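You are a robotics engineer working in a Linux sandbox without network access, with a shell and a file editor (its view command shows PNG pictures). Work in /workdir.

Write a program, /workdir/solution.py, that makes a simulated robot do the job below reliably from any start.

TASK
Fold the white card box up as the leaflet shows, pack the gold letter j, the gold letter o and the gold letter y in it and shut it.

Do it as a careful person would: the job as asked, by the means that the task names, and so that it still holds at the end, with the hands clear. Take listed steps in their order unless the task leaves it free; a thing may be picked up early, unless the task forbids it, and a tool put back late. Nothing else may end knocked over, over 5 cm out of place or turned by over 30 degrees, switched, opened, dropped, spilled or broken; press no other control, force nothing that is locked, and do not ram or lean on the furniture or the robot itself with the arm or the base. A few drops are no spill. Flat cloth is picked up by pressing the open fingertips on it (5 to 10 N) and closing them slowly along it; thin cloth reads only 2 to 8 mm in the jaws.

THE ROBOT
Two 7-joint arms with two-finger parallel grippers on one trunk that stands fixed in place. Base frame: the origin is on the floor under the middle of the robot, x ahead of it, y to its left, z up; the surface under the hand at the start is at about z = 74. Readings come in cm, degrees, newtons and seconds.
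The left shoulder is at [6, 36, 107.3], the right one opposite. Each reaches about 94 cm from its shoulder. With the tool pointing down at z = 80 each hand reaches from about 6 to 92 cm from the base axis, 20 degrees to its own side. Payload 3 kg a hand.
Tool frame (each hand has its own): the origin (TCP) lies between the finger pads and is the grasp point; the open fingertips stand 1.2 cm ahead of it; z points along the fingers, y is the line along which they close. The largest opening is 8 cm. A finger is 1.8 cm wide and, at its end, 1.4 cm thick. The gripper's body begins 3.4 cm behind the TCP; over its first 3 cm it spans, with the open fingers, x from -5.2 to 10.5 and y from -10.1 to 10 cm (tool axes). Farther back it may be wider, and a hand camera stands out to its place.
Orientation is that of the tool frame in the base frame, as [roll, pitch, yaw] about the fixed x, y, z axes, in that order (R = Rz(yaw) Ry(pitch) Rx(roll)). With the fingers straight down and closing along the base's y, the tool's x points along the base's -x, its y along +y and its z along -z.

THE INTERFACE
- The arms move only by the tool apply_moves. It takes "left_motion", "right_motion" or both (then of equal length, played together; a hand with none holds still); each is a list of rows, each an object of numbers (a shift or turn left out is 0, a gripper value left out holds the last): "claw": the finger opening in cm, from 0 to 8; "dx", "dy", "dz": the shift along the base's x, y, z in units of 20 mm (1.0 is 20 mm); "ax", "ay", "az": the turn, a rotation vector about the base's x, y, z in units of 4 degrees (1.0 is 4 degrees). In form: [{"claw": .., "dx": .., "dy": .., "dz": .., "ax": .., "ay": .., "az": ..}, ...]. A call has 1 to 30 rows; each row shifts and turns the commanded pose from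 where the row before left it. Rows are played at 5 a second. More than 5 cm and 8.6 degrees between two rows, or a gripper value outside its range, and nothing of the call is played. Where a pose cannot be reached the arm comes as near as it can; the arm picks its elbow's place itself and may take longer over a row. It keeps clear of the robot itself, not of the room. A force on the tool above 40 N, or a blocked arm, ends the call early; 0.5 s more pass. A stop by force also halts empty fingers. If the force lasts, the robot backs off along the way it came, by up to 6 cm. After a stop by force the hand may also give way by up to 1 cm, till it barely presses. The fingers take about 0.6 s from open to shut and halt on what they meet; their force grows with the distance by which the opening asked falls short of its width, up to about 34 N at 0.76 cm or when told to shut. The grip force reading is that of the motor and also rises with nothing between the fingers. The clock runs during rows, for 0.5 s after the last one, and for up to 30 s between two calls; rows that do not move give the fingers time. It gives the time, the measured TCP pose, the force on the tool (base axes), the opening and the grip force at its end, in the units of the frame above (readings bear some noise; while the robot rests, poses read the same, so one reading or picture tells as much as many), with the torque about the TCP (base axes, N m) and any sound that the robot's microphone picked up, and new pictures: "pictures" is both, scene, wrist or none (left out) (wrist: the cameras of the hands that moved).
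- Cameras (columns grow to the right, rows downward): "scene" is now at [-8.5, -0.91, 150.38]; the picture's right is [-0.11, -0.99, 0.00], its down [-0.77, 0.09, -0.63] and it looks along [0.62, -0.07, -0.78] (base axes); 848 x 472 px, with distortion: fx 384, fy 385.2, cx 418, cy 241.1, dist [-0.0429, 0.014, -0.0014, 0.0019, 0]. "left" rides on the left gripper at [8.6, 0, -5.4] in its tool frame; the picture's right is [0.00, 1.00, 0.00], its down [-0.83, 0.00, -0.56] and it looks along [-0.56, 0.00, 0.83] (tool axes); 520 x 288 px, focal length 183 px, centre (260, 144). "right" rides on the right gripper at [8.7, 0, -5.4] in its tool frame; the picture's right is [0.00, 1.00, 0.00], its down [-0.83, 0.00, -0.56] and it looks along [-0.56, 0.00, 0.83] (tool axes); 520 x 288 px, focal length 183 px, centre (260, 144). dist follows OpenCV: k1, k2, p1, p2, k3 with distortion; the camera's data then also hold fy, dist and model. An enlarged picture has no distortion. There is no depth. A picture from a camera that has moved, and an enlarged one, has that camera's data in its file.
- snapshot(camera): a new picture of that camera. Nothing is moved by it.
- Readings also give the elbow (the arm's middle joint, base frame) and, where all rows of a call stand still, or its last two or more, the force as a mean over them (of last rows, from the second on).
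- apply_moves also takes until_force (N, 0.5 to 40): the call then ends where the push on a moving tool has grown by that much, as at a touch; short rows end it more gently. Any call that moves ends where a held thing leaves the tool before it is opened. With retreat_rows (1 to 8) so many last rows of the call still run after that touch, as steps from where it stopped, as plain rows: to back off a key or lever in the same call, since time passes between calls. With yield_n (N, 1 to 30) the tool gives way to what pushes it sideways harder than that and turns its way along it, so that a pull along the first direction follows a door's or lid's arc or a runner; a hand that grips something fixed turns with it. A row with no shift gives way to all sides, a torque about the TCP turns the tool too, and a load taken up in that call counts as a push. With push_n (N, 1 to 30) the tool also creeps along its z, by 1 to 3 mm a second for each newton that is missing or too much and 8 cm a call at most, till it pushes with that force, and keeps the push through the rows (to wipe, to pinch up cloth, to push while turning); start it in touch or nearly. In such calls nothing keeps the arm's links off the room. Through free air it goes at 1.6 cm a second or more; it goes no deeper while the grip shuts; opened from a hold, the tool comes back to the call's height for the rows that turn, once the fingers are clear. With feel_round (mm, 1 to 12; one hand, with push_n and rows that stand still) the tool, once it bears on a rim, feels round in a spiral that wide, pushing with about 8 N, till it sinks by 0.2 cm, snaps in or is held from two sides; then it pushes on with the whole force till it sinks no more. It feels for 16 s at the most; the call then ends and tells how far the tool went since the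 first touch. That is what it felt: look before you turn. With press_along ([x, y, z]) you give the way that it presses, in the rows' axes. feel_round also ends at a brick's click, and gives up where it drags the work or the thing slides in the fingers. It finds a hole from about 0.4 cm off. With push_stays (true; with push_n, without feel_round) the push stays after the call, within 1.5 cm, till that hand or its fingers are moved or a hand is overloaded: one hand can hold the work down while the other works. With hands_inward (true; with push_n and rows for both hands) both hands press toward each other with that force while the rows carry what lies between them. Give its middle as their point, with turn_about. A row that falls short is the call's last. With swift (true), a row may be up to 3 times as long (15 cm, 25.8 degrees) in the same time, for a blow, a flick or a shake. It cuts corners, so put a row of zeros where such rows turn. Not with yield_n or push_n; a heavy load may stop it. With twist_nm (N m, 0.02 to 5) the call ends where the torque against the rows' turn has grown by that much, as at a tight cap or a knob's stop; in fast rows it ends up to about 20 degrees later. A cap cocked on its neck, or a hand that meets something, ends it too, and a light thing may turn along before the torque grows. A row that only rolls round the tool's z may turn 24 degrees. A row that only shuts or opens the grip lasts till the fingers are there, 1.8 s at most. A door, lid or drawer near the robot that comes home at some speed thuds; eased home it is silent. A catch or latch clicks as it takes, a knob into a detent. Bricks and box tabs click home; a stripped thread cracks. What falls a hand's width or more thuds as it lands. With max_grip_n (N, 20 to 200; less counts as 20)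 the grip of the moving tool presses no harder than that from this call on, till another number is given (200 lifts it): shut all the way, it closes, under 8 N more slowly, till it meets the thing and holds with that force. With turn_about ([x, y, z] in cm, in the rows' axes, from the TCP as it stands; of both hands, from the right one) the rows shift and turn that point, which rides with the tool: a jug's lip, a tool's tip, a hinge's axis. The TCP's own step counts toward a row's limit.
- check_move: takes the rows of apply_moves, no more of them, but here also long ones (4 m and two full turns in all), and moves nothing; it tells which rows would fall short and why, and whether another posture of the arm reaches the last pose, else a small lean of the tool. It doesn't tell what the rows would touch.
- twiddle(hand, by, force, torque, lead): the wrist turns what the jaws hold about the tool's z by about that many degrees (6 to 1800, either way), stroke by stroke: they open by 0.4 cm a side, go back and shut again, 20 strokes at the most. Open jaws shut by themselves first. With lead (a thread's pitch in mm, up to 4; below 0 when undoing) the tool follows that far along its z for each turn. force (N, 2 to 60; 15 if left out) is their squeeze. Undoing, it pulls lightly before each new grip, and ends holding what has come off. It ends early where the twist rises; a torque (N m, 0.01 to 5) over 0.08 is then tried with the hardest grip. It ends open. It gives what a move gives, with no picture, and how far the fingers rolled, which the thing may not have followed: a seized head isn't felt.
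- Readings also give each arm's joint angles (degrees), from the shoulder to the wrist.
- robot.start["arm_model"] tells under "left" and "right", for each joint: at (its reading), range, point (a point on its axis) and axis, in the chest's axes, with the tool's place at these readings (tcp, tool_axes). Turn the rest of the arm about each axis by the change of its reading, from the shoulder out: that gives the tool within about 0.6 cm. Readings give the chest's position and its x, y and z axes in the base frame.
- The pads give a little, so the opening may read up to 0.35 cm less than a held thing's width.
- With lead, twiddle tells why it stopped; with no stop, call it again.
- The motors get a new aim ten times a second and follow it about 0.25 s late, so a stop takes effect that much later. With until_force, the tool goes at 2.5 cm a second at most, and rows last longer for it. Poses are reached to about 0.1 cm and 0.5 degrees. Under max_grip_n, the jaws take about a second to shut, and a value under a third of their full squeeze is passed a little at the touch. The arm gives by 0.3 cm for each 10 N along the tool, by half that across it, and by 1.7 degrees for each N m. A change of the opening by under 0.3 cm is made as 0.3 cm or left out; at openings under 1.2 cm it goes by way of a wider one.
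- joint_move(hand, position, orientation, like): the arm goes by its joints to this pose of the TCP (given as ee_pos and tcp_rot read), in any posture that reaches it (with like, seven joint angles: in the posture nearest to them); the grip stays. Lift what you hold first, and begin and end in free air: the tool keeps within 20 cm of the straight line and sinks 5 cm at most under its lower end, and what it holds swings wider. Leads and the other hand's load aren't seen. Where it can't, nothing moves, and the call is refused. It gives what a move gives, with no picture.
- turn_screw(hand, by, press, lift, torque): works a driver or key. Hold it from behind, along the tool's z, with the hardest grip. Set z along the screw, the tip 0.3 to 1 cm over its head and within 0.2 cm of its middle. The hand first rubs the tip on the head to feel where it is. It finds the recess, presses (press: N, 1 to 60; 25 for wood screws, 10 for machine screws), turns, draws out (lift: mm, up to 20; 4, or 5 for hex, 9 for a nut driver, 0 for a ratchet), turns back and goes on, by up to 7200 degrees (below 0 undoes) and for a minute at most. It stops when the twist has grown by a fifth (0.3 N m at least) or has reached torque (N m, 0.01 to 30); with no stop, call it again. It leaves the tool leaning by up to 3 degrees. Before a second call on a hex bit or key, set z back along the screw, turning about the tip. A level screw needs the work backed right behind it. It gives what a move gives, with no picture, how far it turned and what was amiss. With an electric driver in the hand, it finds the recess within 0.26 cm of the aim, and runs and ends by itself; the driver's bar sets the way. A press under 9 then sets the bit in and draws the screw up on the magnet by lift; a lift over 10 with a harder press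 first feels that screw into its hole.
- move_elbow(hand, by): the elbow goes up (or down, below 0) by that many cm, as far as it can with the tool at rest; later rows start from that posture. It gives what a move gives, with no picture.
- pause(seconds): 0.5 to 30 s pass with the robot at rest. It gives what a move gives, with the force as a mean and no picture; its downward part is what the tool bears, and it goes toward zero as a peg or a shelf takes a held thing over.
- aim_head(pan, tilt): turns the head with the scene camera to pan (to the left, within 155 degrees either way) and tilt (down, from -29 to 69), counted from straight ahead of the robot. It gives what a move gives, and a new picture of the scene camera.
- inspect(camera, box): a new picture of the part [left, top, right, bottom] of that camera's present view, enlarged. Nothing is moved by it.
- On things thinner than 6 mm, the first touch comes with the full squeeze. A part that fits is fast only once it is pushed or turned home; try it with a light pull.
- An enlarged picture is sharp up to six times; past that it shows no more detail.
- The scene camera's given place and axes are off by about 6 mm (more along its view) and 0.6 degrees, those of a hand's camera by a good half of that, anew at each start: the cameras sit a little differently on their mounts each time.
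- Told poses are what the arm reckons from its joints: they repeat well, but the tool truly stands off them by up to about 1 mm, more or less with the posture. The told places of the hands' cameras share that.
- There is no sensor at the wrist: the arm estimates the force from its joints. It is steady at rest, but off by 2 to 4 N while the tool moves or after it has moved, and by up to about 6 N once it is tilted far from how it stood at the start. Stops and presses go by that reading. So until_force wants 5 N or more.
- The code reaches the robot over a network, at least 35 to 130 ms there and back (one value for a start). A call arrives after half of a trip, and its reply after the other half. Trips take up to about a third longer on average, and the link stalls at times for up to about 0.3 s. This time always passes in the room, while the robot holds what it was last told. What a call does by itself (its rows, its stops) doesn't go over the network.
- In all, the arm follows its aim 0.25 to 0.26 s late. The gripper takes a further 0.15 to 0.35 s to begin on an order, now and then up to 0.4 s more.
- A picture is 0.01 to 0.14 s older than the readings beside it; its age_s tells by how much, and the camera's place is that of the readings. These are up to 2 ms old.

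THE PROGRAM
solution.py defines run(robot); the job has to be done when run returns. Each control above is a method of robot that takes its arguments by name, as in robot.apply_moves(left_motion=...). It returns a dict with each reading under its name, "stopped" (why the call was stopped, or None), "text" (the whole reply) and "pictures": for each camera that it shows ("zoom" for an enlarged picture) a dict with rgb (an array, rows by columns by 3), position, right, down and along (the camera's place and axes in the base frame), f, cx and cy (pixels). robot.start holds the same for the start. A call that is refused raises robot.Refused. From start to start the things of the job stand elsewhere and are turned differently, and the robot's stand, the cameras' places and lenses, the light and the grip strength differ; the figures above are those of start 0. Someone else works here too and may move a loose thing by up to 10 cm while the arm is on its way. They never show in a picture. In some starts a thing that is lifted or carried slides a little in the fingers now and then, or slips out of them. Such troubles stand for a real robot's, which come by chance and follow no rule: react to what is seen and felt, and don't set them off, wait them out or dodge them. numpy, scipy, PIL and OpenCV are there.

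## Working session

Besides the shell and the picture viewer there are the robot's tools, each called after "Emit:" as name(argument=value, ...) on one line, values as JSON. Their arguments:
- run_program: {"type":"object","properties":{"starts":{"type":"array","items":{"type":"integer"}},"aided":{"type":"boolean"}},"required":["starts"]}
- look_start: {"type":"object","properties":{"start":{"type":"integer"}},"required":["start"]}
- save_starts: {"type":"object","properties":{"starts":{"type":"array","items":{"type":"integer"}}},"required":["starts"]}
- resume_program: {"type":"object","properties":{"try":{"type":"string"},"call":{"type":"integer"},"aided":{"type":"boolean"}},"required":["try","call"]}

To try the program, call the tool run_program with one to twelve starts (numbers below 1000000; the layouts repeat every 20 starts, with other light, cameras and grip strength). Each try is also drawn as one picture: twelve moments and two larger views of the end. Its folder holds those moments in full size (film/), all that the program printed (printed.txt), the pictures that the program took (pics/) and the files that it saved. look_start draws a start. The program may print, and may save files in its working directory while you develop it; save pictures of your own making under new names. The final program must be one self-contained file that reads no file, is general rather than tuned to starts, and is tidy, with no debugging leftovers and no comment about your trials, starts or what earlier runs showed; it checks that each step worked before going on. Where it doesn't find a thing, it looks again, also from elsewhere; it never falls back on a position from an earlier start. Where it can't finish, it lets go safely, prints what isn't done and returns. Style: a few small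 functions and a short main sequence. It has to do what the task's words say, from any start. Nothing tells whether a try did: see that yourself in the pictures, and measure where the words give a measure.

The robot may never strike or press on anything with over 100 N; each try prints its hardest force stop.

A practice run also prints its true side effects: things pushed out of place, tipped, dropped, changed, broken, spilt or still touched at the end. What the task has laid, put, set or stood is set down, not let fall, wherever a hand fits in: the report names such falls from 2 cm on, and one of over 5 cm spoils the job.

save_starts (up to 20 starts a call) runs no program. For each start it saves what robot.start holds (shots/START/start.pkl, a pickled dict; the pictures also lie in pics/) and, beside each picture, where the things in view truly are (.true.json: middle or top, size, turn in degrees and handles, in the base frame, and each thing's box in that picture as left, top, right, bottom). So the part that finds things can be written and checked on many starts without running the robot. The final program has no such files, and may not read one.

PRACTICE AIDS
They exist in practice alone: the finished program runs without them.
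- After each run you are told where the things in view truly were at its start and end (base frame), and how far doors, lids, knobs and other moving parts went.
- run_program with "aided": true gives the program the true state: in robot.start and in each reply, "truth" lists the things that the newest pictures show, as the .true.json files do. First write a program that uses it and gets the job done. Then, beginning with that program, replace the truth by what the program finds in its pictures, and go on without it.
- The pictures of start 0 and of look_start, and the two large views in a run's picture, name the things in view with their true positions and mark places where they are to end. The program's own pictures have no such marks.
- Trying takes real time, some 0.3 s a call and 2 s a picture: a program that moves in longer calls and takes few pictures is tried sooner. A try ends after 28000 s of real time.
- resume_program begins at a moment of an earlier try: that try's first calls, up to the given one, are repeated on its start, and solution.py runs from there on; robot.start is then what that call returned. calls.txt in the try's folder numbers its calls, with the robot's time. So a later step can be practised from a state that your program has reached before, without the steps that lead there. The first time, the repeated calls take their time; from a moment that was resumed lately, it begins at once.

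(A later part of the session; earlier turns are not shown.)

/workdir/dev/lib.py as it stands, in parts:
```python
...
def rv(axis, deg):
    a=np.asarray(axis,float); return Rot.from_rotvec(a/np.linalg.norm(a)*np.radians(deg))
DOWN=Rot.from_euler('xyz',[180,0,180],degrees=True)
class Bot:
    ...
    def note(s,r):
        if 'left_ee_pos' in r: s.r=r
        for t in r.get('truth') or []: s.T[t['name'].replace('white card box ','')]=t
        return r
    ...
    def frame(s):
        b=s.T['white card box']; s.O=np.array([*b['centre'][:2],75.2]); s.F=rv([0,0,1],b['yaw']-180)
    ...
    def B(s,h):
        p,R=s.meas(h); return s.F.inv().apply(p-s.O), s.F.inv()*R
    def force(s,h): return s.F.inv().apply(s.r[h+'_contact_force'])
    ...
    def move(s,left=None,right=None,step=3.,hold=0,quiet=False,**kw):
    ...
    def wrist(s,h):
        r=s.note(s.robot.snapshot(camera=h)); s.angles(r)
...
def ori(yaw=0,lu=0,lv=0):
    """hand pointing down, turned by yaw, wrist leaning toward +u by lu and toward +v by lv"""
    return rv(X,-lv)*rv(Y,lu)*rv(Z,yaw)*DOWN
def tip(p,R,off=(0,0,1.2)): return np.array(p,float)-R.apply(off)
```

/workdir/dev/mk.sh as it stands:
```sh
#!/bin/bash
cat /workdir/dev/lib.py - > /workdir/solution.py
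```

Emit:
resume_program(try="012_start0", call=42, aided=true)

```text
start 0: the program ran to its end; ended at 128 s after 22 calls; force stops 1, the hardest at 44 N; side effects: letter box inner is still touched; picture: runs/013_start0/film.png
truly, at the start (base frame, cm): white card box middle [56.5, -11.9, 75.3], turned 177.0 degrees; gold letter j middle [72.7, 12.4, 76.0], turned -86.0 degrees; white card box inside top [56.5, -12.1, 75.5], turned 177.0 degrees; gold letter o middle [58.1, 14.6, 76.0], turned -97.0 degrees; gold letter y middle [49.2, 15.1, 76.0], turned -148.0 degrees; white card box right side middle [45.2, -11.4, 75.3], turned to -0.0 degrees (shut 90.0, open 0.0); white card box right back ear middle [44.7, -22.1, 75.3], turned to 0.0 degrees (shut 90.0, open 0.0); white card box back wall middle [56.0, -22.7, 75.3], turned to -0.0 degrees (shut 90.0, open 0.0); red t-shirt middle [76.0, 37.5, 77.6], its own corners (two of the hem, then the upper outer ends) [[75.6, 45.4, 74.5], [76.4, 38.2, 74.5], [66.2, 32.6, 74.5], [83.7, 43.0, 74.5]], the middle of its top edge [73.7, 29.1, 74.9], 20% lying open; shirt basket middle [75.1, 37.8, 78.0], turned -180.0 degrees; white card box right front ear middle [45.7, -0.6, 75.3], turned to -0.0 degrees (shut 90.0, open 0.0); white card box right lid wing middle [45.3, -32.9, 75.3], turned to 0.0 degrees (shut 90.0, open 0.0); white card box front wall middle [57.0, -1.1, 75.3], turned to -0.0 degrees (shut 90.0, open 0.0); white card box lid middle [55.5, -33.0, 75.3], turned to 0.0 degrees (shut 90.0, open 0.0); white card box left side middle [67.8, -12.5, 75.3], turned to -0.0 degrees (shut 90.0, open 0.0); packing board middle [67.2, -15.1, 74.6], turned -93.0 degrees
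truly, at the end (base frame, cm): white card box middle [59.2, -12.3, 75.3], turned -177.0 degrees; gold letter j middle [72.7, 12.4, 76.0], turned -86.0 degrees; white card box inside top [59.2, -12.4, 75.5], turned -177.0 degrees; gold letter o middle [58.1, 14.5, 76.0], turned -97.0 degrees; gold letter y middle [49.2, 15.1, 76.0], turned -148.0 degrees; white card box inner wall middle [58.3, 4.5, 75.3], turned to 0.1 degrees (shut 90.0, open 0.0); white card box wall top middle [58.4, 1.5, 75.3], turned to -0.1 degrees (shut 90.0, open 0.0); white card box front wall middle [58.6, -1.4, 75.3], turned to 0.0 degrees (shut 90.0, open 0.0); white card box right side middle [50.4, -12.8, 78.0], turned to 85.0 degrees (shut 90.0, open 0.0); white card box right back ear middle [50.6, -23.5, 78.0], turned to -7.2 degrees (shut 90.0, open 0.0); white card box left front ear middle [69.9, -0.9, 75.4], turned to 0.0 degrees (shut 90.0, open 0.0); white card box right front ear middle [49.4, -2.1, 78.0], turned to -7.0 degrees (shut 90.0, open 0.0); white card box back wall middle [59.8, -23.1, 75.4], turned to 0.1 degrees (shut 90.0, open 0.0); white card box left side middle [70.5, -11.6, 75.4], turned to 0.1 degrees (shut 90.0, open 0.0); white card box right lid wing middle [50.2, -34.3, 75.4], turned to 0.0 degrees (shut 90.0, open 0.0); packing board middle [67.2, -15.1, 74.6], turned -93.0 degrees
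truly, parts that move: white card box right side turns from 90 (shut) to 0 (open) degrees: -0 at the start, -0 to 146.3 on the way, 85 at the end; white card box right back ear turns from 90 (shut) to 0 (open) degrees: 0 at the start, -19.8 to 0 on the way, -7.2 at the end; white card box back wall turns from 90 (shut) to 0 (open) degrees: -0 at the start, -0 to 0.2 on the way, 0.1 at the end; white card box right front ear turns from 90 (shut) to 0 (open) degrees: -0 at the start, -19.7 to -0 on the way, -7 at the end; white card box right lid wing turns from 90 (shut) to 0 (open) degrees: 0 at the start, 0 to 0.1 on the way, 0 at the end; white card box front wall turns from 90 (shut) to 0 (open) degrees: -0 at the start, -0 to -0 on the way, 0 at the end; white card box lid turns from 90 (shut) to 0 (open) degrees: 0 at the start, 0 to 0 on the way, -0 at the end; white card box left side turns from 90 (shut) to 0 (open) degrees: -0 at the start, -0 to 0.1 on the way, 0.1 at the end
   SHORT left [-0.56  0.2  -1.62]
[92] right at [-6.   -4.24  4.57] err [-0.04 -0.03  0.18] 0.3deg F [-4.94  0.54  4.7 ] gap 0.0
    rbe=-3 rfe=-3 rs=137 [([57.1, -12.3, 75.3], 178.0, 0)]
    rbe=-1 rfe=-1 rs=75 [([57.1, -12.3, 75.3], 178.0, 0)]
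[102] right at [-5.32 -4.23  4.03] err [-0.21 -0.02  0.6 ] 0.2deg F [-11.6   -0.31  15.  ] gap 0.0
    rbe=-13 rfe=-13 rs=144 [([57.5, -12.3, 75.3], 179.0, 0)]
    rbe=-4 rfe=-3 rs=81 [([57.4, -12.3, 75.3], 179.0, 0)]
[112] right at [-4.66 -4.29  4.03] err [-0.15 -0.07  1.7 ] 0.9deg F [-1.28  1.44  6.2 ] gap 0.0
   STOP stopped in row 26 (right hand): the force on the tool passed its limit ['stops so far: 1, the hardest at 44 N']
    rbe=-14 rfe=-14 rs=142 [([58.3, -12.4, 75.3], -179.0, 0)]
   SHORT right [-0.15  0.05 -0.4 ]
   STOP  ['stops so far: 1, the hardest at 44 N']
    rbe=-6 rfe=-6 rs=84 [([58.3, -12.4, 75.3], -179.0, 0)]
[123] right at [-4.28 -4.15  3.09] err [0.03 0.07 1.37] 1.1deg F [-11.85  -1.22  29.8 ] gap 0.0
   STOP  ['stops so far: 1, the hardest at 44 N']
    rbe=-20 rfe=-20 rs=146 [([59.2, -12.2, 75.3], -177.0, 0)]
   STOP  ['stops so far: 1, the hardest at 44 N']
    rbe=-7 rfe=-7 rs=85 [([59.2, -12.3, 75.3], -177.0, 0)]
```

```bash
cd /workdir
dev/mk.sh <<'E'
def run(robot):
    b=Bot(robot); b.O=np.array([57.4,-12.3,75.2]); b.F=rv(Z,-1)
    RR=ori(0,-10,-10)
    def P(a,r=4.6,off=.15):
        t=np.radians(a)
        return (tip([-8.65-r*np.cos(t)-off*np.sin(t),-4,.15+r*np.sin(t)-off*np.cos(t)],RR,(-.8*np.sin(t),0,1.3)),RR,0)
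    a0=60
    for a1,w in ((145,0),(145,0),(145,10),(145,30),(145,0),(145,0)):
        b.move(right=[P(a) for a in np.linspace(a0,a1,9)],step=1.5,hold=1)
        if w: b.note(robot.pause(seconds=w)); print(b.force('right'))
        b.wrist('right')
        b.move(right=[P(a) for a in np.linspace(a1,a0,9)],step=1.5,hold=2,quiet=True)
        b.wrist('right')
    robot.pause(seconds=30);b.wrist('right')
E
```

```text
(no output)
```

Emit:
resume_program(try="013_start0", call=56, aided=true)

```text
start 0: the program ran to its end; ended at 212 s after 28 calls; force stops 0; side effects: letter box inner is still touched; picture: runs/014_start0/film.png
truly, at the start (base frame, cm): white card box middle [56.5, -11.9, 75.3], turned 177.0 degrees; gold letter j middle [72.7, 12.4, 76.0], turned -86.0 degrees; white card box inside top [56.5, -12.1, 75.5], turned 177.0 degrees; gold letter o middle [58.1, 14.6, 76.0], turned -97.0 degrees; gold letter y middle [49.2, 15.1, 76.0], turned -148.0 degrees; white card box right side middle [45.2, -11.4, 75.3], turned to -0.0 degrees (shut 90.0, open 0.0); white card box right back ear middle [44.7, -22.1, 75.3], turned to 0.0 degrees (shut 90.0, open 0.0); white card box back wall middle [56.0, -22.7, 75.3], turned to -0.0 degrees (shut 90.0, open 0.0); red t-shirt middle [76.0, 37.5, 77.6], its own corners (two of the hem, then the upper outer ends) [[75.6, 45.4, 74.5], [76.4, 38.2, 74.5], [66.2, 32.6, 74.5], [83.7, 43.0, 74.5]], the middle of its top edge [73.7, 29.1, 74.9], 20% lying open; shirt basket middle [75.1, 37.8, 78.0], turned -180.0 degrees; white card box right front ear middle [45.7, -0.6, 75.3], turned to -0.0 degrees (shut 90.0, open 0.0); white card box right lid wing middle [45.3, -32.9, 75.3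], turned to 0.0 degrees (shut 90.0, open 0.0); white card box front wall middle [57.0, -1.1, 75.3], turned to -0.0 degrees (shut 90.0, open 0.0); white card box lid middle [55.5, -33.0, 75.3], turned to 0.0 degrees (shut 90.0, open 0.0); white card box left side middle [67.8, -12.5, 75.3], turned to -0.0 degrees (shut 90.0, open 0.0); packing board middle [67.2, -15.1, 74.6], turned -93.0 degrees
truly, at the end (base frame, cm): white card box middle [57.7, -12.3, 75.3], turned 180.0 degrees; gold letter j middle [72.7, 12.4, 76.0], turned -86.0 degrees; white card box inside top [57.7, -12.5, 75.5], turned 180.0 degrees; gold letter o middle [58.1, 14.5, 76.0], turned -97.0 degrees; gold letter y middle [49.2, 15.1, 76.0], turned -148.0 degrees; white card box inner wall middle [57.8, 4.4, 75.3], turned to 0.4 degrees (shut 90.0, open 0.0); white card box wall top middle [57.8, 1.5, 75.3], turned to -0.3 degrees (shut 90.0, open 0.0); white card box right side middle [48.8, -12.3, 78.0], turned to 82.5 degrees (shut 90.0, open 0.0); white card box front wall middle [57.8, -1.5, 75.3], turned to -0.0 degrees (shut 90.0, open 0.0); white card box right back ear middle [48.5, -23.0, 78.0], turned to -3.3 degrees (shut 90.0, open 0.0); white card box left front ear middle [69.1, -1.6, 75.4], turned to 0.0 degrees (shut 90.0, open 0.0); white card box right front ear middle [48.6, -1.5, 78.0], turned to -3.2 degrees (shut 90.0, open 0.0); white card box back wall middle [57.7, -23.2, 75.3], turned to 0.0 degrees (shut 90.0, open 0.0); white card box right lid wing middle [47.4, -33.7, 75.4], turned to 0.0 degrees (shut 90.0, open 0.0); white card box left side middle [69.1, -12.4, 75.4], turned to 0.1 degrees (shut 90.0, open 0.0); packing board middle [67.2, -15.1, 74.6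], turned -93.0 degrees
truly, parts that move: white card box right side turns from 90 (shut) to 0 (open) degrees: -0 at the start, -0 to 143.8 on the way, 82.5 at the end; white card box right back ear turns from 90 (shut) to 0 (open) degrees: 0 at the start, -13.4 to 0 on the way, -3.3 at the end; white card box back wall turns from 90 (shut) to 0 (open) degrees: -0 at the start, -0 to 0.1 on the way, 0 at the end; white card box right front ear turns from 90 (shut) to 0 (open) degrees: -0 at the start, -13.3 to -0 on the way, -3.2 at the end; white card box right lid wing turns from 90 (shut) to 0 (open) degrees: 0 at the start, 0 to 0.1 on the way, 0 at the end; white card box front wall turns from 90 (shut) to 0 (open) degrees: -0 at the start, -0 to -0 on the way, -0 at the end; white card box lid turns from 90 (shut) to 0 (open) degrees: 0 at the start, 0 to 0 on the way, -0 at the end; white card box left side turns from 90 (shut) to 0 (open) degrees: -0 at the start, -0 to 0.1 on the way, 0.1 at the end
[109] right at [-5.78 -4.25  4.38] err [-0.13 -0.04  0.29] 0.3deg F [-8.32  0.85  7.8 ] gap 0.0
    rbe=-8 rfe=-8 rs=141 [([57.6, -12.3, 75.3], 179.0, 0)]
    rbe=-3 rfe=-3 rs=81 [([57.6, -12.3, 75.3], 179.0, 0)]
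[115] right at [-5.74 -4.24  4.36] err [-0.09 -0.03  0.27] 0.4deg F [-7.52  0.97  6.3 ] gap 0.0
    rbe=-7 rfe=-7 rs=141 [([57.8, -12.3, 75.3], 180.0, 0)]
    rbe=-3 rfe=-3 rs=82 [([57.7, -12.3, 75.3], 180.0, 0)]
[120] right at [-5.76 -4.23  4.31] err [-0.11 -0.02  0.22] 0.4deg F [-8.61  0.45  5.4 ] gap 0.0
[-5.61  0.3   3.7 ]
    rbe=-11 rfe=-11 rs=141 [([57.9, -12.3, 75.3], -180.0, 0)]
    rbe=-3 rfe=-3 rs=83 [([57.9, -12.3, 75.3], 180.0, 0)]
[136] right at [-5.73 -4.23  4.27] err [-0.08 -0.02  0.18] 0.4deg F [-8.2  -0.04  6.1 ] gap 0.0
[-4.81  0.52  5.1 ]
    rbe=-10 rfe=-10 rs=140 [([58.0, -12.3, 75.3], -180.0, 0)]
    rbe=-3 rfe=-3 rs=83 [([58.0, -12.3, 75.3], -180.0, 0)]
[172] right at [-5.76 -4.21  4.28] err [-0.11 -0.    0.19] 0.3deg F [-7.16  3.28  6.3 ] gap 0.0
    rbe=-6 rfe=-6 rs=139 [([58.0, -12.3, 75.3], -180.0, 0)]
    rbe=-3 rfe=-3 rs=83 [([57.9, -12.3, 75.3], -180.0, 0)]
[178] right at [-5.75 -4.23  4.27] err [-0.1  -0.02  0.18] 0.3deg F [-6.44  1.99  4.8 ] gap 0.0
    rbe=-6 rfe=-6 rs=139 [([58.0, -12.3, 75.3], -180.0, 0)]
    rbe=-3 rfe=-3 rs=83 [([57.9, -12.3, 75.3], -180.0, 0)]
    rbe=-3 rfe=-3 rs=82 [([57.7, -12.3, 75.3], 180.0, 0)]
```

```bash
cd /workdir
dev/mk.sh <<'E'
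def run(robot):
    b=Bot(robot); b.frame()
    RR=ori(90); RL=ori(-90)
    b.move(left=([0,30,20],RL),right=([0,-2,10],RR,8),quiet=True)
    b.move(right=([0,-2,2.3],RR,8),quiet=True)
    b.move(right=([0,-2,0],RR),until_force=8,step=.3)
    z=b.B('right')[0][2]
    for dz in (.25,.7):
      for v in (-5,-2):
        b.move(right=([0,v,z-dz],RR),step=.3); b.wrist('right')
    b.move(right=([0,-2,5],RR),quiet=True)
    b.move(right=([0,-20,5],RR),left=([0,5,5],RL,8),quiet=True)
    b.move(right=([0,-20,z-.3],RR),left=([0,5,z-.8],RL),step=.5)
    for v in (-22,-20):
        b.move(right=([0,v,z-.3],RR),step=.3); b.wrist('right')
    b.move(right=([0,-20,5],RR),left=([0,5,5],RL,8),quiet=True)
    b.wrist('right')
E
```

```text
(no output)
```

Emit:
run_program(starts=[0], aided=true)

```text
start 0: the program ran to its end; ended at 28 s after 20 calls; force stops 1, the hardest at 40 N; side effects: none; picture: runs/015_start0/film.png
truly, at the start (base frame, cm): white card box middle [56.5, -11.9, 75.3], turned 177.0 degrees; gold letter j middle [72.7, 12.4, 76.0], turned -86.0 degrees; white card box inside top [56.5, -12.1, 75.5], turned 177.0 degrees; gold letter o middle [58.1, 14.6, 76.0], turned -97.0 degrees; gold letter y middle [49.2, 15.1, 76.0], turned -148.0 degrees; white card box right side middle [45.2, -11.4, 75.3], turned to -0.0 degrees (shut 90.0, open 0.0); white card box right back ear middle [44.7, -22.1, 75.3], turned to 0.0 degrees (shut 90.0, open 0.0); white card box back wall middle [56.0, -22.7, 75.3], turned to -0.0 degrees (shut 90.0, open 0.0); red t-shirt middle [76.0, 37.5, 77.6], its own corners (two of the hem, then the upper outer ends) [[75.6, 45.4, 74.5], [76.4, 38.2, 74.5], [66.2, 32.6, 74.5], [83.7, 43.0, 74.5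]], the middle of its top edge [73.7, 29.1, 74.9], 20% lying open; shirt basket middle [75.1, 37.8, 78.0], turned -180.0 degrees; white card box right front ear middle [45.7, -0.6, 75.3], turned to -0.0 degrees (shut 90.0, open 0.0); white card box right lid wing middle [45.3, -32.9, 75.3], turned to 0.0 degrees (shut 90.0, open 0.0); white card box front wall middle [57.0, -1.1, 75.3], turned to -0.0 degrees (shut 90.0, open 0.0); white card box lid middle [55.5, -33.0, 75.3], turned to 0.0 degrees (shut 90.0, open 0.0); white card box left side middle [67.8, -12.5, 75.3], turned to -0.0 degrees (shut 90.0, open 0.0); packing board middle [67.2, -15.1, 74.6], turned -93.0 degrees
truly, at the end (base frame, cm): white card box middle [57.0, -11.4, 75.3], turned 178.0 degrees; gold letter j middle [72.7, 12.4, 76.0], turned -86.0 degrees; white card box inside top [57.0, -11.5, 75.5], turned 178.0 degrees; gold letter o middle [58.1, 14.6, 76.0], turned -97.0 degrees; gold letter y middle [49.2, 15.1, 76.0], turned -148.0 degrees; white card box lid middle [56.1, -32.5, 75.3], turned to 0.0 degrees (shut 90.0, open 0.0); white card box front wall middle [57.5, -0.5, 75.4], turned to 0.0 degrees (shut 90.0, open 0.0); white card box wall top middle [57.6, 2.4, 75.4], turned to 0.0 degrees (shut 90.0, open 0.0); white card box right lid wing middle [45.9, -32.4, 75.4], turned to 0.1 degrees (shut 90.0, open 0.0); white card box back wall middle [56.6, -22.2, 75.3], turned to -0.0 degrees (shut 90.0, open 0.0); white card box lid flap middle [55.7, -42.3, 75.4], turned to 0.0 degrees (shut 90.0, open 0.0); white card box left lid wing middle [66.3, -33.2, 75.4], turned to 0.1 degrees (shut 90.0, open 0.0); white card box right side middle [45.7, -10.9, 75.4], turned to 0.1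 degrees (shut 90.0, open 0.0); white card box inner wall middle [57.7, 5.4, 75.4], turned to 0.0 degrees (shut 90.0, open 0.0); white card box left side middle [68.3, -11.8, 75.4], turned to 0.1 degrees (shut 90.0, open 0.0); white card box right front ear middle [46.2, -0.1, 75.4], turned to 0.0 degrees (shut 90.0, open 0.0)
truly, parts that move: white card box right side turns from 90 (shut) to 0 (open) degrees: -0 at the start, -0 to 0.1 on the way, 0.1 at the end; white card box right back ear turns from 90 (shut) to 0 (open) degrees: 0 at the start, 0 to 0.1 on the way, 0.1 at the end; white card box back wall turns from 90 (shut) to 0 (open) degrees: -0 at the start, -0 to -0 on the way, -0 at the end; white card box right front ear turns from 90 (shut) to 0 (open) degrees: -0 at the start, -0 to -0 on the way, 0 at the end; white card box right lid wing turns from 90 (shut) to 0 (open) degrees: 0 at the start, 0 to 0.1 on the way, 0.1 at the end; white card box front wall turns from 90 (shut) to 0 (open) degrees: -0 at the start, -0 to -0 on the way, 0 at the end; white card box lid turns from 90 (shut) to 0 (open) degrees: 0 at the start, 0 to 0 on the way, 0 at the end; white card box left side turns from 90 (shut) to 0 (open) degrees: -0 at the start, -0 to 0.1 on the way, 0.1 at the end
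[6] right at [ 0.09 -2.01  1.58] err [ 0.09 -0.01  1.58] 0.2deg F [-1.72  0.41  2.5 ] gap 8.0
[8] right at [-0.   -4.9   1.57] err [-0.    0.1   0.24] 0.1deg F [-1.24  4.64  5.2 ] gap 8.0
     [([56.5, -13.1, 75.3], 177.0, 0)]
[11] right at [ 0.01 -1.96  1.59] err [0.01 0.04 0.26] 0.2deg F [-2.6  -0.14  7.4 ] gap 8.0
     [([56.8, -11.1, 75.3], 178.0, 0)]
[14] right at [ 0.11 -4.41  1.56] err [0.11 0.59 0.68] 0.2deg F [-2.01  7.71 17.4 ] gap 8.0
     [([56.7, -13.2, 75.3], 178.0, 0)]
[17] right at [ 0.32 -2.29  1.59] err [ 0.32 -0.29  0.71] 0.2deg F [-1.12  2.24  2.8 ] gap 8.0
   STOP stopped in row 10 (right hand): the force on the tool passed its limit ['stops so far: 1, the hardest at 40 N']
     [([57.0, -11.2, 75.3], 178.0, 0)]
   STOP  ['stops so far: 1, the hardest at 40 N']
   STOP  ['stops so far: 1, the hardest at 40 N']
[23] left at [0.08 4.89 1.49] err [ 0.08 -0.11  0.71] 0.2deg F [-3.66  2.91 13.  ] gap 8.0
[23] right at [  0.04 -20.09   1.57] err [ 0.04 -0.09  0.29] 0.2deg F [-3.23  0.43  7.3 ] gap 8.0
   STOP  ['stops so far: 1, the hardest at 40 N']
[25] right at [  0.16 -21.91   1.59] err [0.16 0.09 0.31] 0.1deg F [-1.35  6.64  7.5 ] gap 7.99
   STOP  ['stops so far: 1, the hardest at 40 N']
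     [([57.0, -11.4, 75.3], 178.0, 0)]
[27] right at [  0.15 -20.36   1.59] err [ 0.15 -0.36  0.31] 0.1deg F [-0.89 -3.95  7.3 ] gap 7.99
   STOP  ['stops so far: 1, the hardest at 40 N']
     [([57.0, -11.4, 75.3], 178.0, 0)]
   STOP  ['stops so far: 1, the hardest at 40 N']
     [([57.0, -11.4, 75.3], 178.0, 0)]
```

```bash
cd /workdir
cat > /tmp/l.py <<'E'
import json,numpy as np
c=json.load(open('/workdir/runs/002_start6/pics/002_zoom.json'));c2=json.load(open('/workdir/runs/002_start6/pics/008_zoom.json'))
def bp(c,x,y,z):
    d=np.array(c['along'])+np.array(c['right'])*(x-c['cx'])/c['f']+np.array(c['down'])*(y-c['cy'])/c['f']
    p=c['position']+d*(z-c['position'][2])/d[2]-[44.9,-10.7,75.2]; a=np.radians(-4)
    return np.round([p[0]*np.cos(a)+p[1]*np.sin(a),-p[0]*np.sin(a)+p[1]*np.cos(a),p[2]],1)
print(bp(c,120,30,101.7),bp(c,733,47,101.7),bp(c,126,452,75.3),bp(c,667,469,75.3))
print(bp(c2,203,78,75.5),bp(c2,406,84,75.5))
E
python3 /tmp/l.py
dev/mk.sh <<'E'
def run(robot):
    b=Bot(robot); b.frame()
    b.move(left=([0,40,25],DOWN),quiet=True)
    b.move(right=([3,-20,8],DOWN,0),quiet=True)
    out=[]
    for lu,lv in ((0,0),(-8,0),(-16,0),(-26,0),(8,0),(16,0),(30,0),(45,0),(0,-8),(0,-16),(0,16)):
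        R=ori(0,lu,lv)
        b.move(right=(tip([0,-20,1.6],R),R,0),quiet=True)
        b.move(right=(tip([0,-20,-1],R),R,0),until_force=6,step=.1,quiet=True)
        p,R1=b.B('right'); t,s=np.radians([lu,lv])
        print(lu,lv,round(p[2]-.3,2),'sharp',round(1.2*np.cos(t)*np.cos(s)+.9*abs(np.sin(t))+1.35*abs(np.sin(s)),2),b.force('right'))
        b.move(right=(tip([0,-20,2],R),R,0),quiet=True)
E
```

```text
[31.8 19.4 26.5] [ 31.6 -22.5  26.5] [17.  19.5  0.1] [ 17.2 -22.8   0.1]
[13.7  8.8  0.3] [13.8 -6.8  0.3]
```

Emit:
run_program(starts=[0], aided=true)

```text
start 0: the program ran to its end; ended at 59 s after 35 calls; force stops 0; side effects: none; picture: runs/016_start0/film.png
truly, at the start (base frame, cm): white card box middle [56.5, -11.9, 75.3], turned 177.0 degrees; gold letter j middle [72.7, 12.4, 76.0], turned -86.0 degrees; white card box inside top [56.5, -12.1, 75.5], turned 177.0 degrees; gold letter o middle [58.1, 14.6, 76.0], turned -97.0 degrees; gold letter y middle [49.2, 15.1, 76.0], turned -148.0 degrees; white card box right side middle [45.2, -11.4, 75.3], turned to -0.0 degrees (shut 90.0, open 0.0); white card box right back ear middle [44.7, -22.1, 75.3], turned to 0.0 degrees (shut 90.0, open 0.0); white card box back wall middle [56.0, -22.7, 75.3], turned to -0.0 degrees (shut 90.0, open 0.0); red t-shirt middle [76.0, 37.5, 77.6], its own corners (two of the hem, then the upper outer ends) [[75.6, 45.4, 74.5], [76.4, 38.2, 74.5], [66.2, 32.6, 74.5], [83.7, 43.0, 74.5]], the middle of its top edge [73.7, 29.1, 74.9], 20% lying open; shirt basket middle [75.1, 37.8, 78.0], turned -180.0 degrees; white card box right front ear middle [45.7, -0.6, 75.3], turned to -0.0 degrees (shut 90.0, open 0.0); white card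 box right lid wing middle [45.3, -32.9, 75.3], turned to 0.0 degrees (shut 90.0, open 0.0); white card box front wall middle [57.0, -1.1, 75.3], turned to -0.0 degrees (shut 90.0, open 0.0); white card box lid middle [55.5, -33.0, 75.3], turned to 0.0 degrees (shut 90.0, open 0.0); white card box left side middle [67.8, -12.5, 75.3], turned to -0.0 degrees (shut 90.0, open 0.0); packing board middle [67.2, -15.1, 74.6], turned -93.0 degrees
truly, at the end (base frame, cm): white card box middle [56.5, -11.9, 75.3], turned 177.0 degrees; gold letter j middle [72.7, 12.4, 76.0], turned -86.0 degrees; white card box inside top [56.5, -12.1, 75.5], turned 177.0 degrees; gold letter o middle [58.1, 14.6, 76.0], turned -97.0 degrees; gold letter y middle [49.2, 15.1, 76.0], turned -148.0 degrees; white card box lid middle [55.5, -33.0, 75.3], turned to 0.0 degrees (shut 90.0, open 0.0); white card box back wall middle [56.0, -22.7, 75.3], turned to -0.0 degrees (shut 90.0, open 0.0); white card box right lid wing middle [45.3, -32.9, 75.4], turned to 0.0 degrees (shut 90.0, open 0.0); white card box left lid wing middle [65.7, -33.8, 75.4], turned to 0.0 degrees (shut 90.0, open 0.0); white card box lid flap middle [55.1, -42.8, 75.4], turned to 0.0 degrees (shut 90.0, open 0.0); white card box right back ear middle [44.7, -22.1, 75.4], turned to 0.0 degrees (shut 90.0, open 0.0); white card box left back ear middle [67.3, -23.2, 75.4], turned to 0.0 degrees (shut 90.0, open 0.0); packing board middle [67.2, -15.1, 74.6], turned -93.0 degrees; white card box right side middle [45.2, -11.4, 75.3], turned to 0.0 degrees (shut 90.0, open 0.0); white card box left side middle [67.8, -12.5, 75.3], turned to -0.0 degrees (shut 90.0, open 0.0); red t-shirt middle [76.0, 37.5, 77.6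], its own corners (two of the hem, then the upper outer ends) [[75.6, 45.4, 74.5], [76.4, 38.2, 74.5], [66.2, 32.6, 74.5], [83.7, 43.0, 74.5]], the middle of its top edge [73.7, 29.1, 74.9], 20% lying open
truly, parts that move: white card box right side turns from 90 (shut) to 0 (open) degrees: -0 at the start, -0 to -0 on the way, 0 at the end; white card box right back ear turns from 90 (shut) to 0 (open) degrees: 0 at the start, 0 to 0 on the way, 0 at the end; white card box back wall turns from 90 (shut) to 0 (open) degrees: -0 at the start, -0 to -0 on the way, -0 at the end; white card box right front ear turns from 90 (shut) to 0 (open) degrees: -0 at the start, -0 to -0 on the way, -0 at the end; white card box right lid wing turns from 90 (shut) to 0 (open) degrees: 0 at the start, 0 to 0 on the way, 0 at the end; white card box front wall turns from 90 (shut) to 0 (open) degrees: -0 at the start, -0 to -0 on the way, -0 at the end; white card box lid turns from 90 (shut) to 0 (open) degrees: 0 at the start, 0 to 0 on the way, 0 at the end; white card box left side turns from 90 (shut) to 0 (open) degrees: -0 at the start, -0 to -0 on the way, -0 at the end
0 0 1.28 sharp 1.2 [-1.45  0.83  1.6 ]
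-8 0 1.38 sharp 1.31 [-2.65  0.96  1.2 ]
-16 0 1.47 sharp 1.4 [-0.97  1.35  1.  ]
-26 0 1.56 sharp 1.47 [-0.66  1.17 -0.1 ]
8 0 1.41 sharp 1.31 [-0.86  1.06  1.1 ]
16 0 1.48 sharp 1.4 [-1.09  1.75  2.5 ]
30 0 1.55 sharp 1.49 [-0.86  1.06  2.7 ]
45 0 1.52 sharp 1.48 [-2.03  0.59  1.9 ]
0 -8 1.43 sharp 1.38 [-2.17  1.29  3.6 ]
0 -16 1.58 sharp 1.53 [-2.56  1.17  2.1 ]
0 16 1.58 sharp 1.53 [-1.82  0.41  2.6 ]
```

```bash
cd /workdir
cat >> dev/lib.py <<'E'
import re
BOXES=[(68,-19.8,6),(62.8,-24.3,4),(67.6,-10,0),(56.5,-12,-3),(43,-17.3,0),(47,-5.7,-6),(57.3,-2,-1)]
def check(b,L,R,verbose=False):
    rows={}
    n=max(len(L),len(R))
    for h,way in(('left',L),('right',R)):
        way=list(way)+[way[-1]]*(n-len(way)); rows[h+'_motion']=[]
        for d,a,c,_ in b.rows(h,way,99):
            row=dict(zip(('dx','dy','dz','ax','ay','az'),map(float,[*(d/2),*(a/4)])))
            if c is not None: row['claw']=float(c)
            rows[h+'_motion'].append(row)
    r=b.robot.check_move(**rows)
    if verbose: print({k:v for k,v in r.items() if k!='truth'})
    return r['text']
E
dev/mk.sh <<'E'
def run(robot):
    b=Bot(robot)
    def lift(s,a,v,yaw,lv=0):
        t=np.radians(a); R=ori(yaw,s*np.interp(a,[0,40,90,140],[-3,0,20,25]),lv)
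        return (tip([s*(8.65+4.65*np.cos(t)+.9),v,4.65*np.sin(t)+.1],R),R,8)
    for (x,y,w) in BOXES[:4]:
        b.O=np.array([x,y,75.2]); b.F=rv(Z,w)
        RL=ori(0,-20,15); pin=(tip([-6.5,1,.8],RL),RL,0)
        up=lambda p:(p[0]+[0,0,14],*p[1:])
        R=[lift(1,a,-2,0) for a in (0,30,60,90,115,140)]
        print(x,y,check(b,[up(pin),pin],[up(R[0])]+R,x==68))
E
```

```text
(no output)
```

Emit:
run_program(starts=[0], aided=true)

```text
start 0: the program ran to its end; ended at 0 s after 4 calls; force stops 0; side effects: none; picture: runs/017_start0/film.png
truly, at the start (base frame, cm): white card box middle [56.5, -11.9, 75.3], turned 177.0 degrees; gold letter j middle [72.7, 12.4, 76.0], turned -86.0 degrees; white card box inside top [56.5, -12.1, 75.5], turned 177.0 degrees; gold letter o middle [58.1, 14.6, 76.0], turned -97.0 degrees; gold letter y middle [49.2, 15.1, 76.0], turned -148.0 degrees; white card box right side middle [45.2, -11.4, 75.3], turned to -0.0 degrees (shut 90.0, open 0.0); white card box right back ear middle [44.7, -22.1, 75.3], turned to 0.0 degrees (shut 90.0, open 0.0); white card box back wall middle [56.0, -22.7, 75.3], turned to -0.0 degrees (shut 90.0, open 0.0); red t-shirt middle [76.0, 37.5, 77.6], its own corners (two of the hem, then the upper outer ends) [[75.6, 45.4, 74.5], [76.4, 38.2, 74.5], [66.2, 32.6, 74.5], [83.7, 43.0, 74.5]], the middle of its top edge [73.7, 29.1, 74.9], 20% lying open; shirt basket middle [75.1, 37.8, 78.0], turned -180.0 degrees; white card box right front ear middle [45.7, -0.6, 75.3], turned to -0.0 degrees (shut 90.0, open 0.0); white card box right lid wing middle [45.3, -32.9, 75.3], turned to 0.0 degrees (shut 90.0, open 0.0); white card box front wall middle [57.0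, -1.1, 75.3], turned to -0.0 degrees (shut 90.0, open 0.0); white card box lid middle [55.5, -33.0, 75.3], turned to 0.0 degrees (shut 90.0, open 0.0); white card box left side middle [67.8, -12.5, 75.3], turned to -0.0 degrees (shut 90.0, open 0.0); packing board middle [67.2, -15.1, 74.6], turned -93.0 degrees
truly, at the end (base frame, cm): white card box middle [56.5, -11.9, 75.3], turned 177.0 degrees; gold letter j middle [72.7, 12.4, 76.0], turned -86.0 degrees; white card box inside top [56.5, -12.1, 75.5], turned 177.0 degrees; gold letter o middle [58.1, 14.6, 76.0], turned -97.0 degrees; gold letter y middle [49.2, 15.1, 76.0], turned -148.0 degrees; white card box right side middle [45.2, -11.4, 75.3], turned to -0.0 degrees (shut 90.0, open 0.0); white card box right back ear middle [44.7, -22.1, 75.3], turned to 0.0 degrees (shut 90.0, open 0.0); white card box back wall middle [56.0, -22.7, 75.3], turned to -0.0 degrees (shut 90.0, open 0.0); red t-shirt middle [76.0, 37.5, 77.6], its own corners (two of the hem, then the upper outer ends) [[75.6, 45.4, 74.5], [76.4, 38.2, 74.5], [66.2, 32.6, 74.5], [83.7, 43.0, 74.5]], the middle of its top edge [73.7, 29.1, 74.9], 20% lying open; shirt basket middle [75.1, 37.8, 78.0], turned -180.0 degrees; white card box right front ear middle [45.7, -0.6, 75.3], turned to -0.0 degrees (shut 90.0, open 0.0); white card box right lid wing middle [45.3, -32.9, 75.3], turned to 0.0 degrees (shut 90.0, open 0.0); white card box front wall middle [57.0, -1.1, 75.3], turned to -0.0 degrees (shut 90.0, open 0.0); white card box lid middle [55.5, -33.0, 75.3], turned to 0.0 degrees (shut 90.0, open 0.0); white card box left side middle [67.8, -12.5, 75.3], turned to -0.0 degrees (shut 90.0, open 0.0); packing board middle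 [67.2, -15.1, 74.6], turned -93.0 degrees
truly, parts that move: white card box right side turns from 90 (shut) to 0 (open) degrees: -0 at the start, -0 to -0 on the way, -0 at the end; white card box right back ear turns from 90 (shut) to 0 (open) degrees: 0 at the start, 0 to 0 on the way, 0 at the end; white card box back wall turns from 90 (shut) to 0 (open) degrees: -0 at the start, -0 to -0 on the way, -0 at the end; white card box right front ear turns from 90 (shut) to 0 (open) degrees: -0 at the start, -0 to -0 on the way, -0 at the end; white card box right lid wing turns from 90 (shut) to 0 (open) degrees: 0 at the start, 0 to 0 on the way, 0 at the end; white card box front wall turns from 90 (shut) to 0 (open) degrees: -0 at the start, -0 to -0 on the way, -0 at the end; white card box lid turns from 90 (shut) to 0 (open) degrees: 0 at the start, 0 to 0 on the way, 0 at the end; white card box left side turns from 90 (shut) to 0 (open) degrees: -0 at the start, -0 to -0 on the way, -0 at the end
{'stopped': None, 'text': 'every row is in reach', 'every row is in reach': '', 'pictures': {}}
68 -19.8 every row is in reach
62.8 -24.3 every row is in reach
67.6 -10 right hand would fall short: row 5, 6, 7 (row 5: the arm is stretched; short by 1.6 cm and 10.0 degrees; no clear posture reaches the last pose from here; it does with the tool turned by [19.0, -21.0, -9.0] degrees about the base axes)
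56.5 -12 every row is in reach
```

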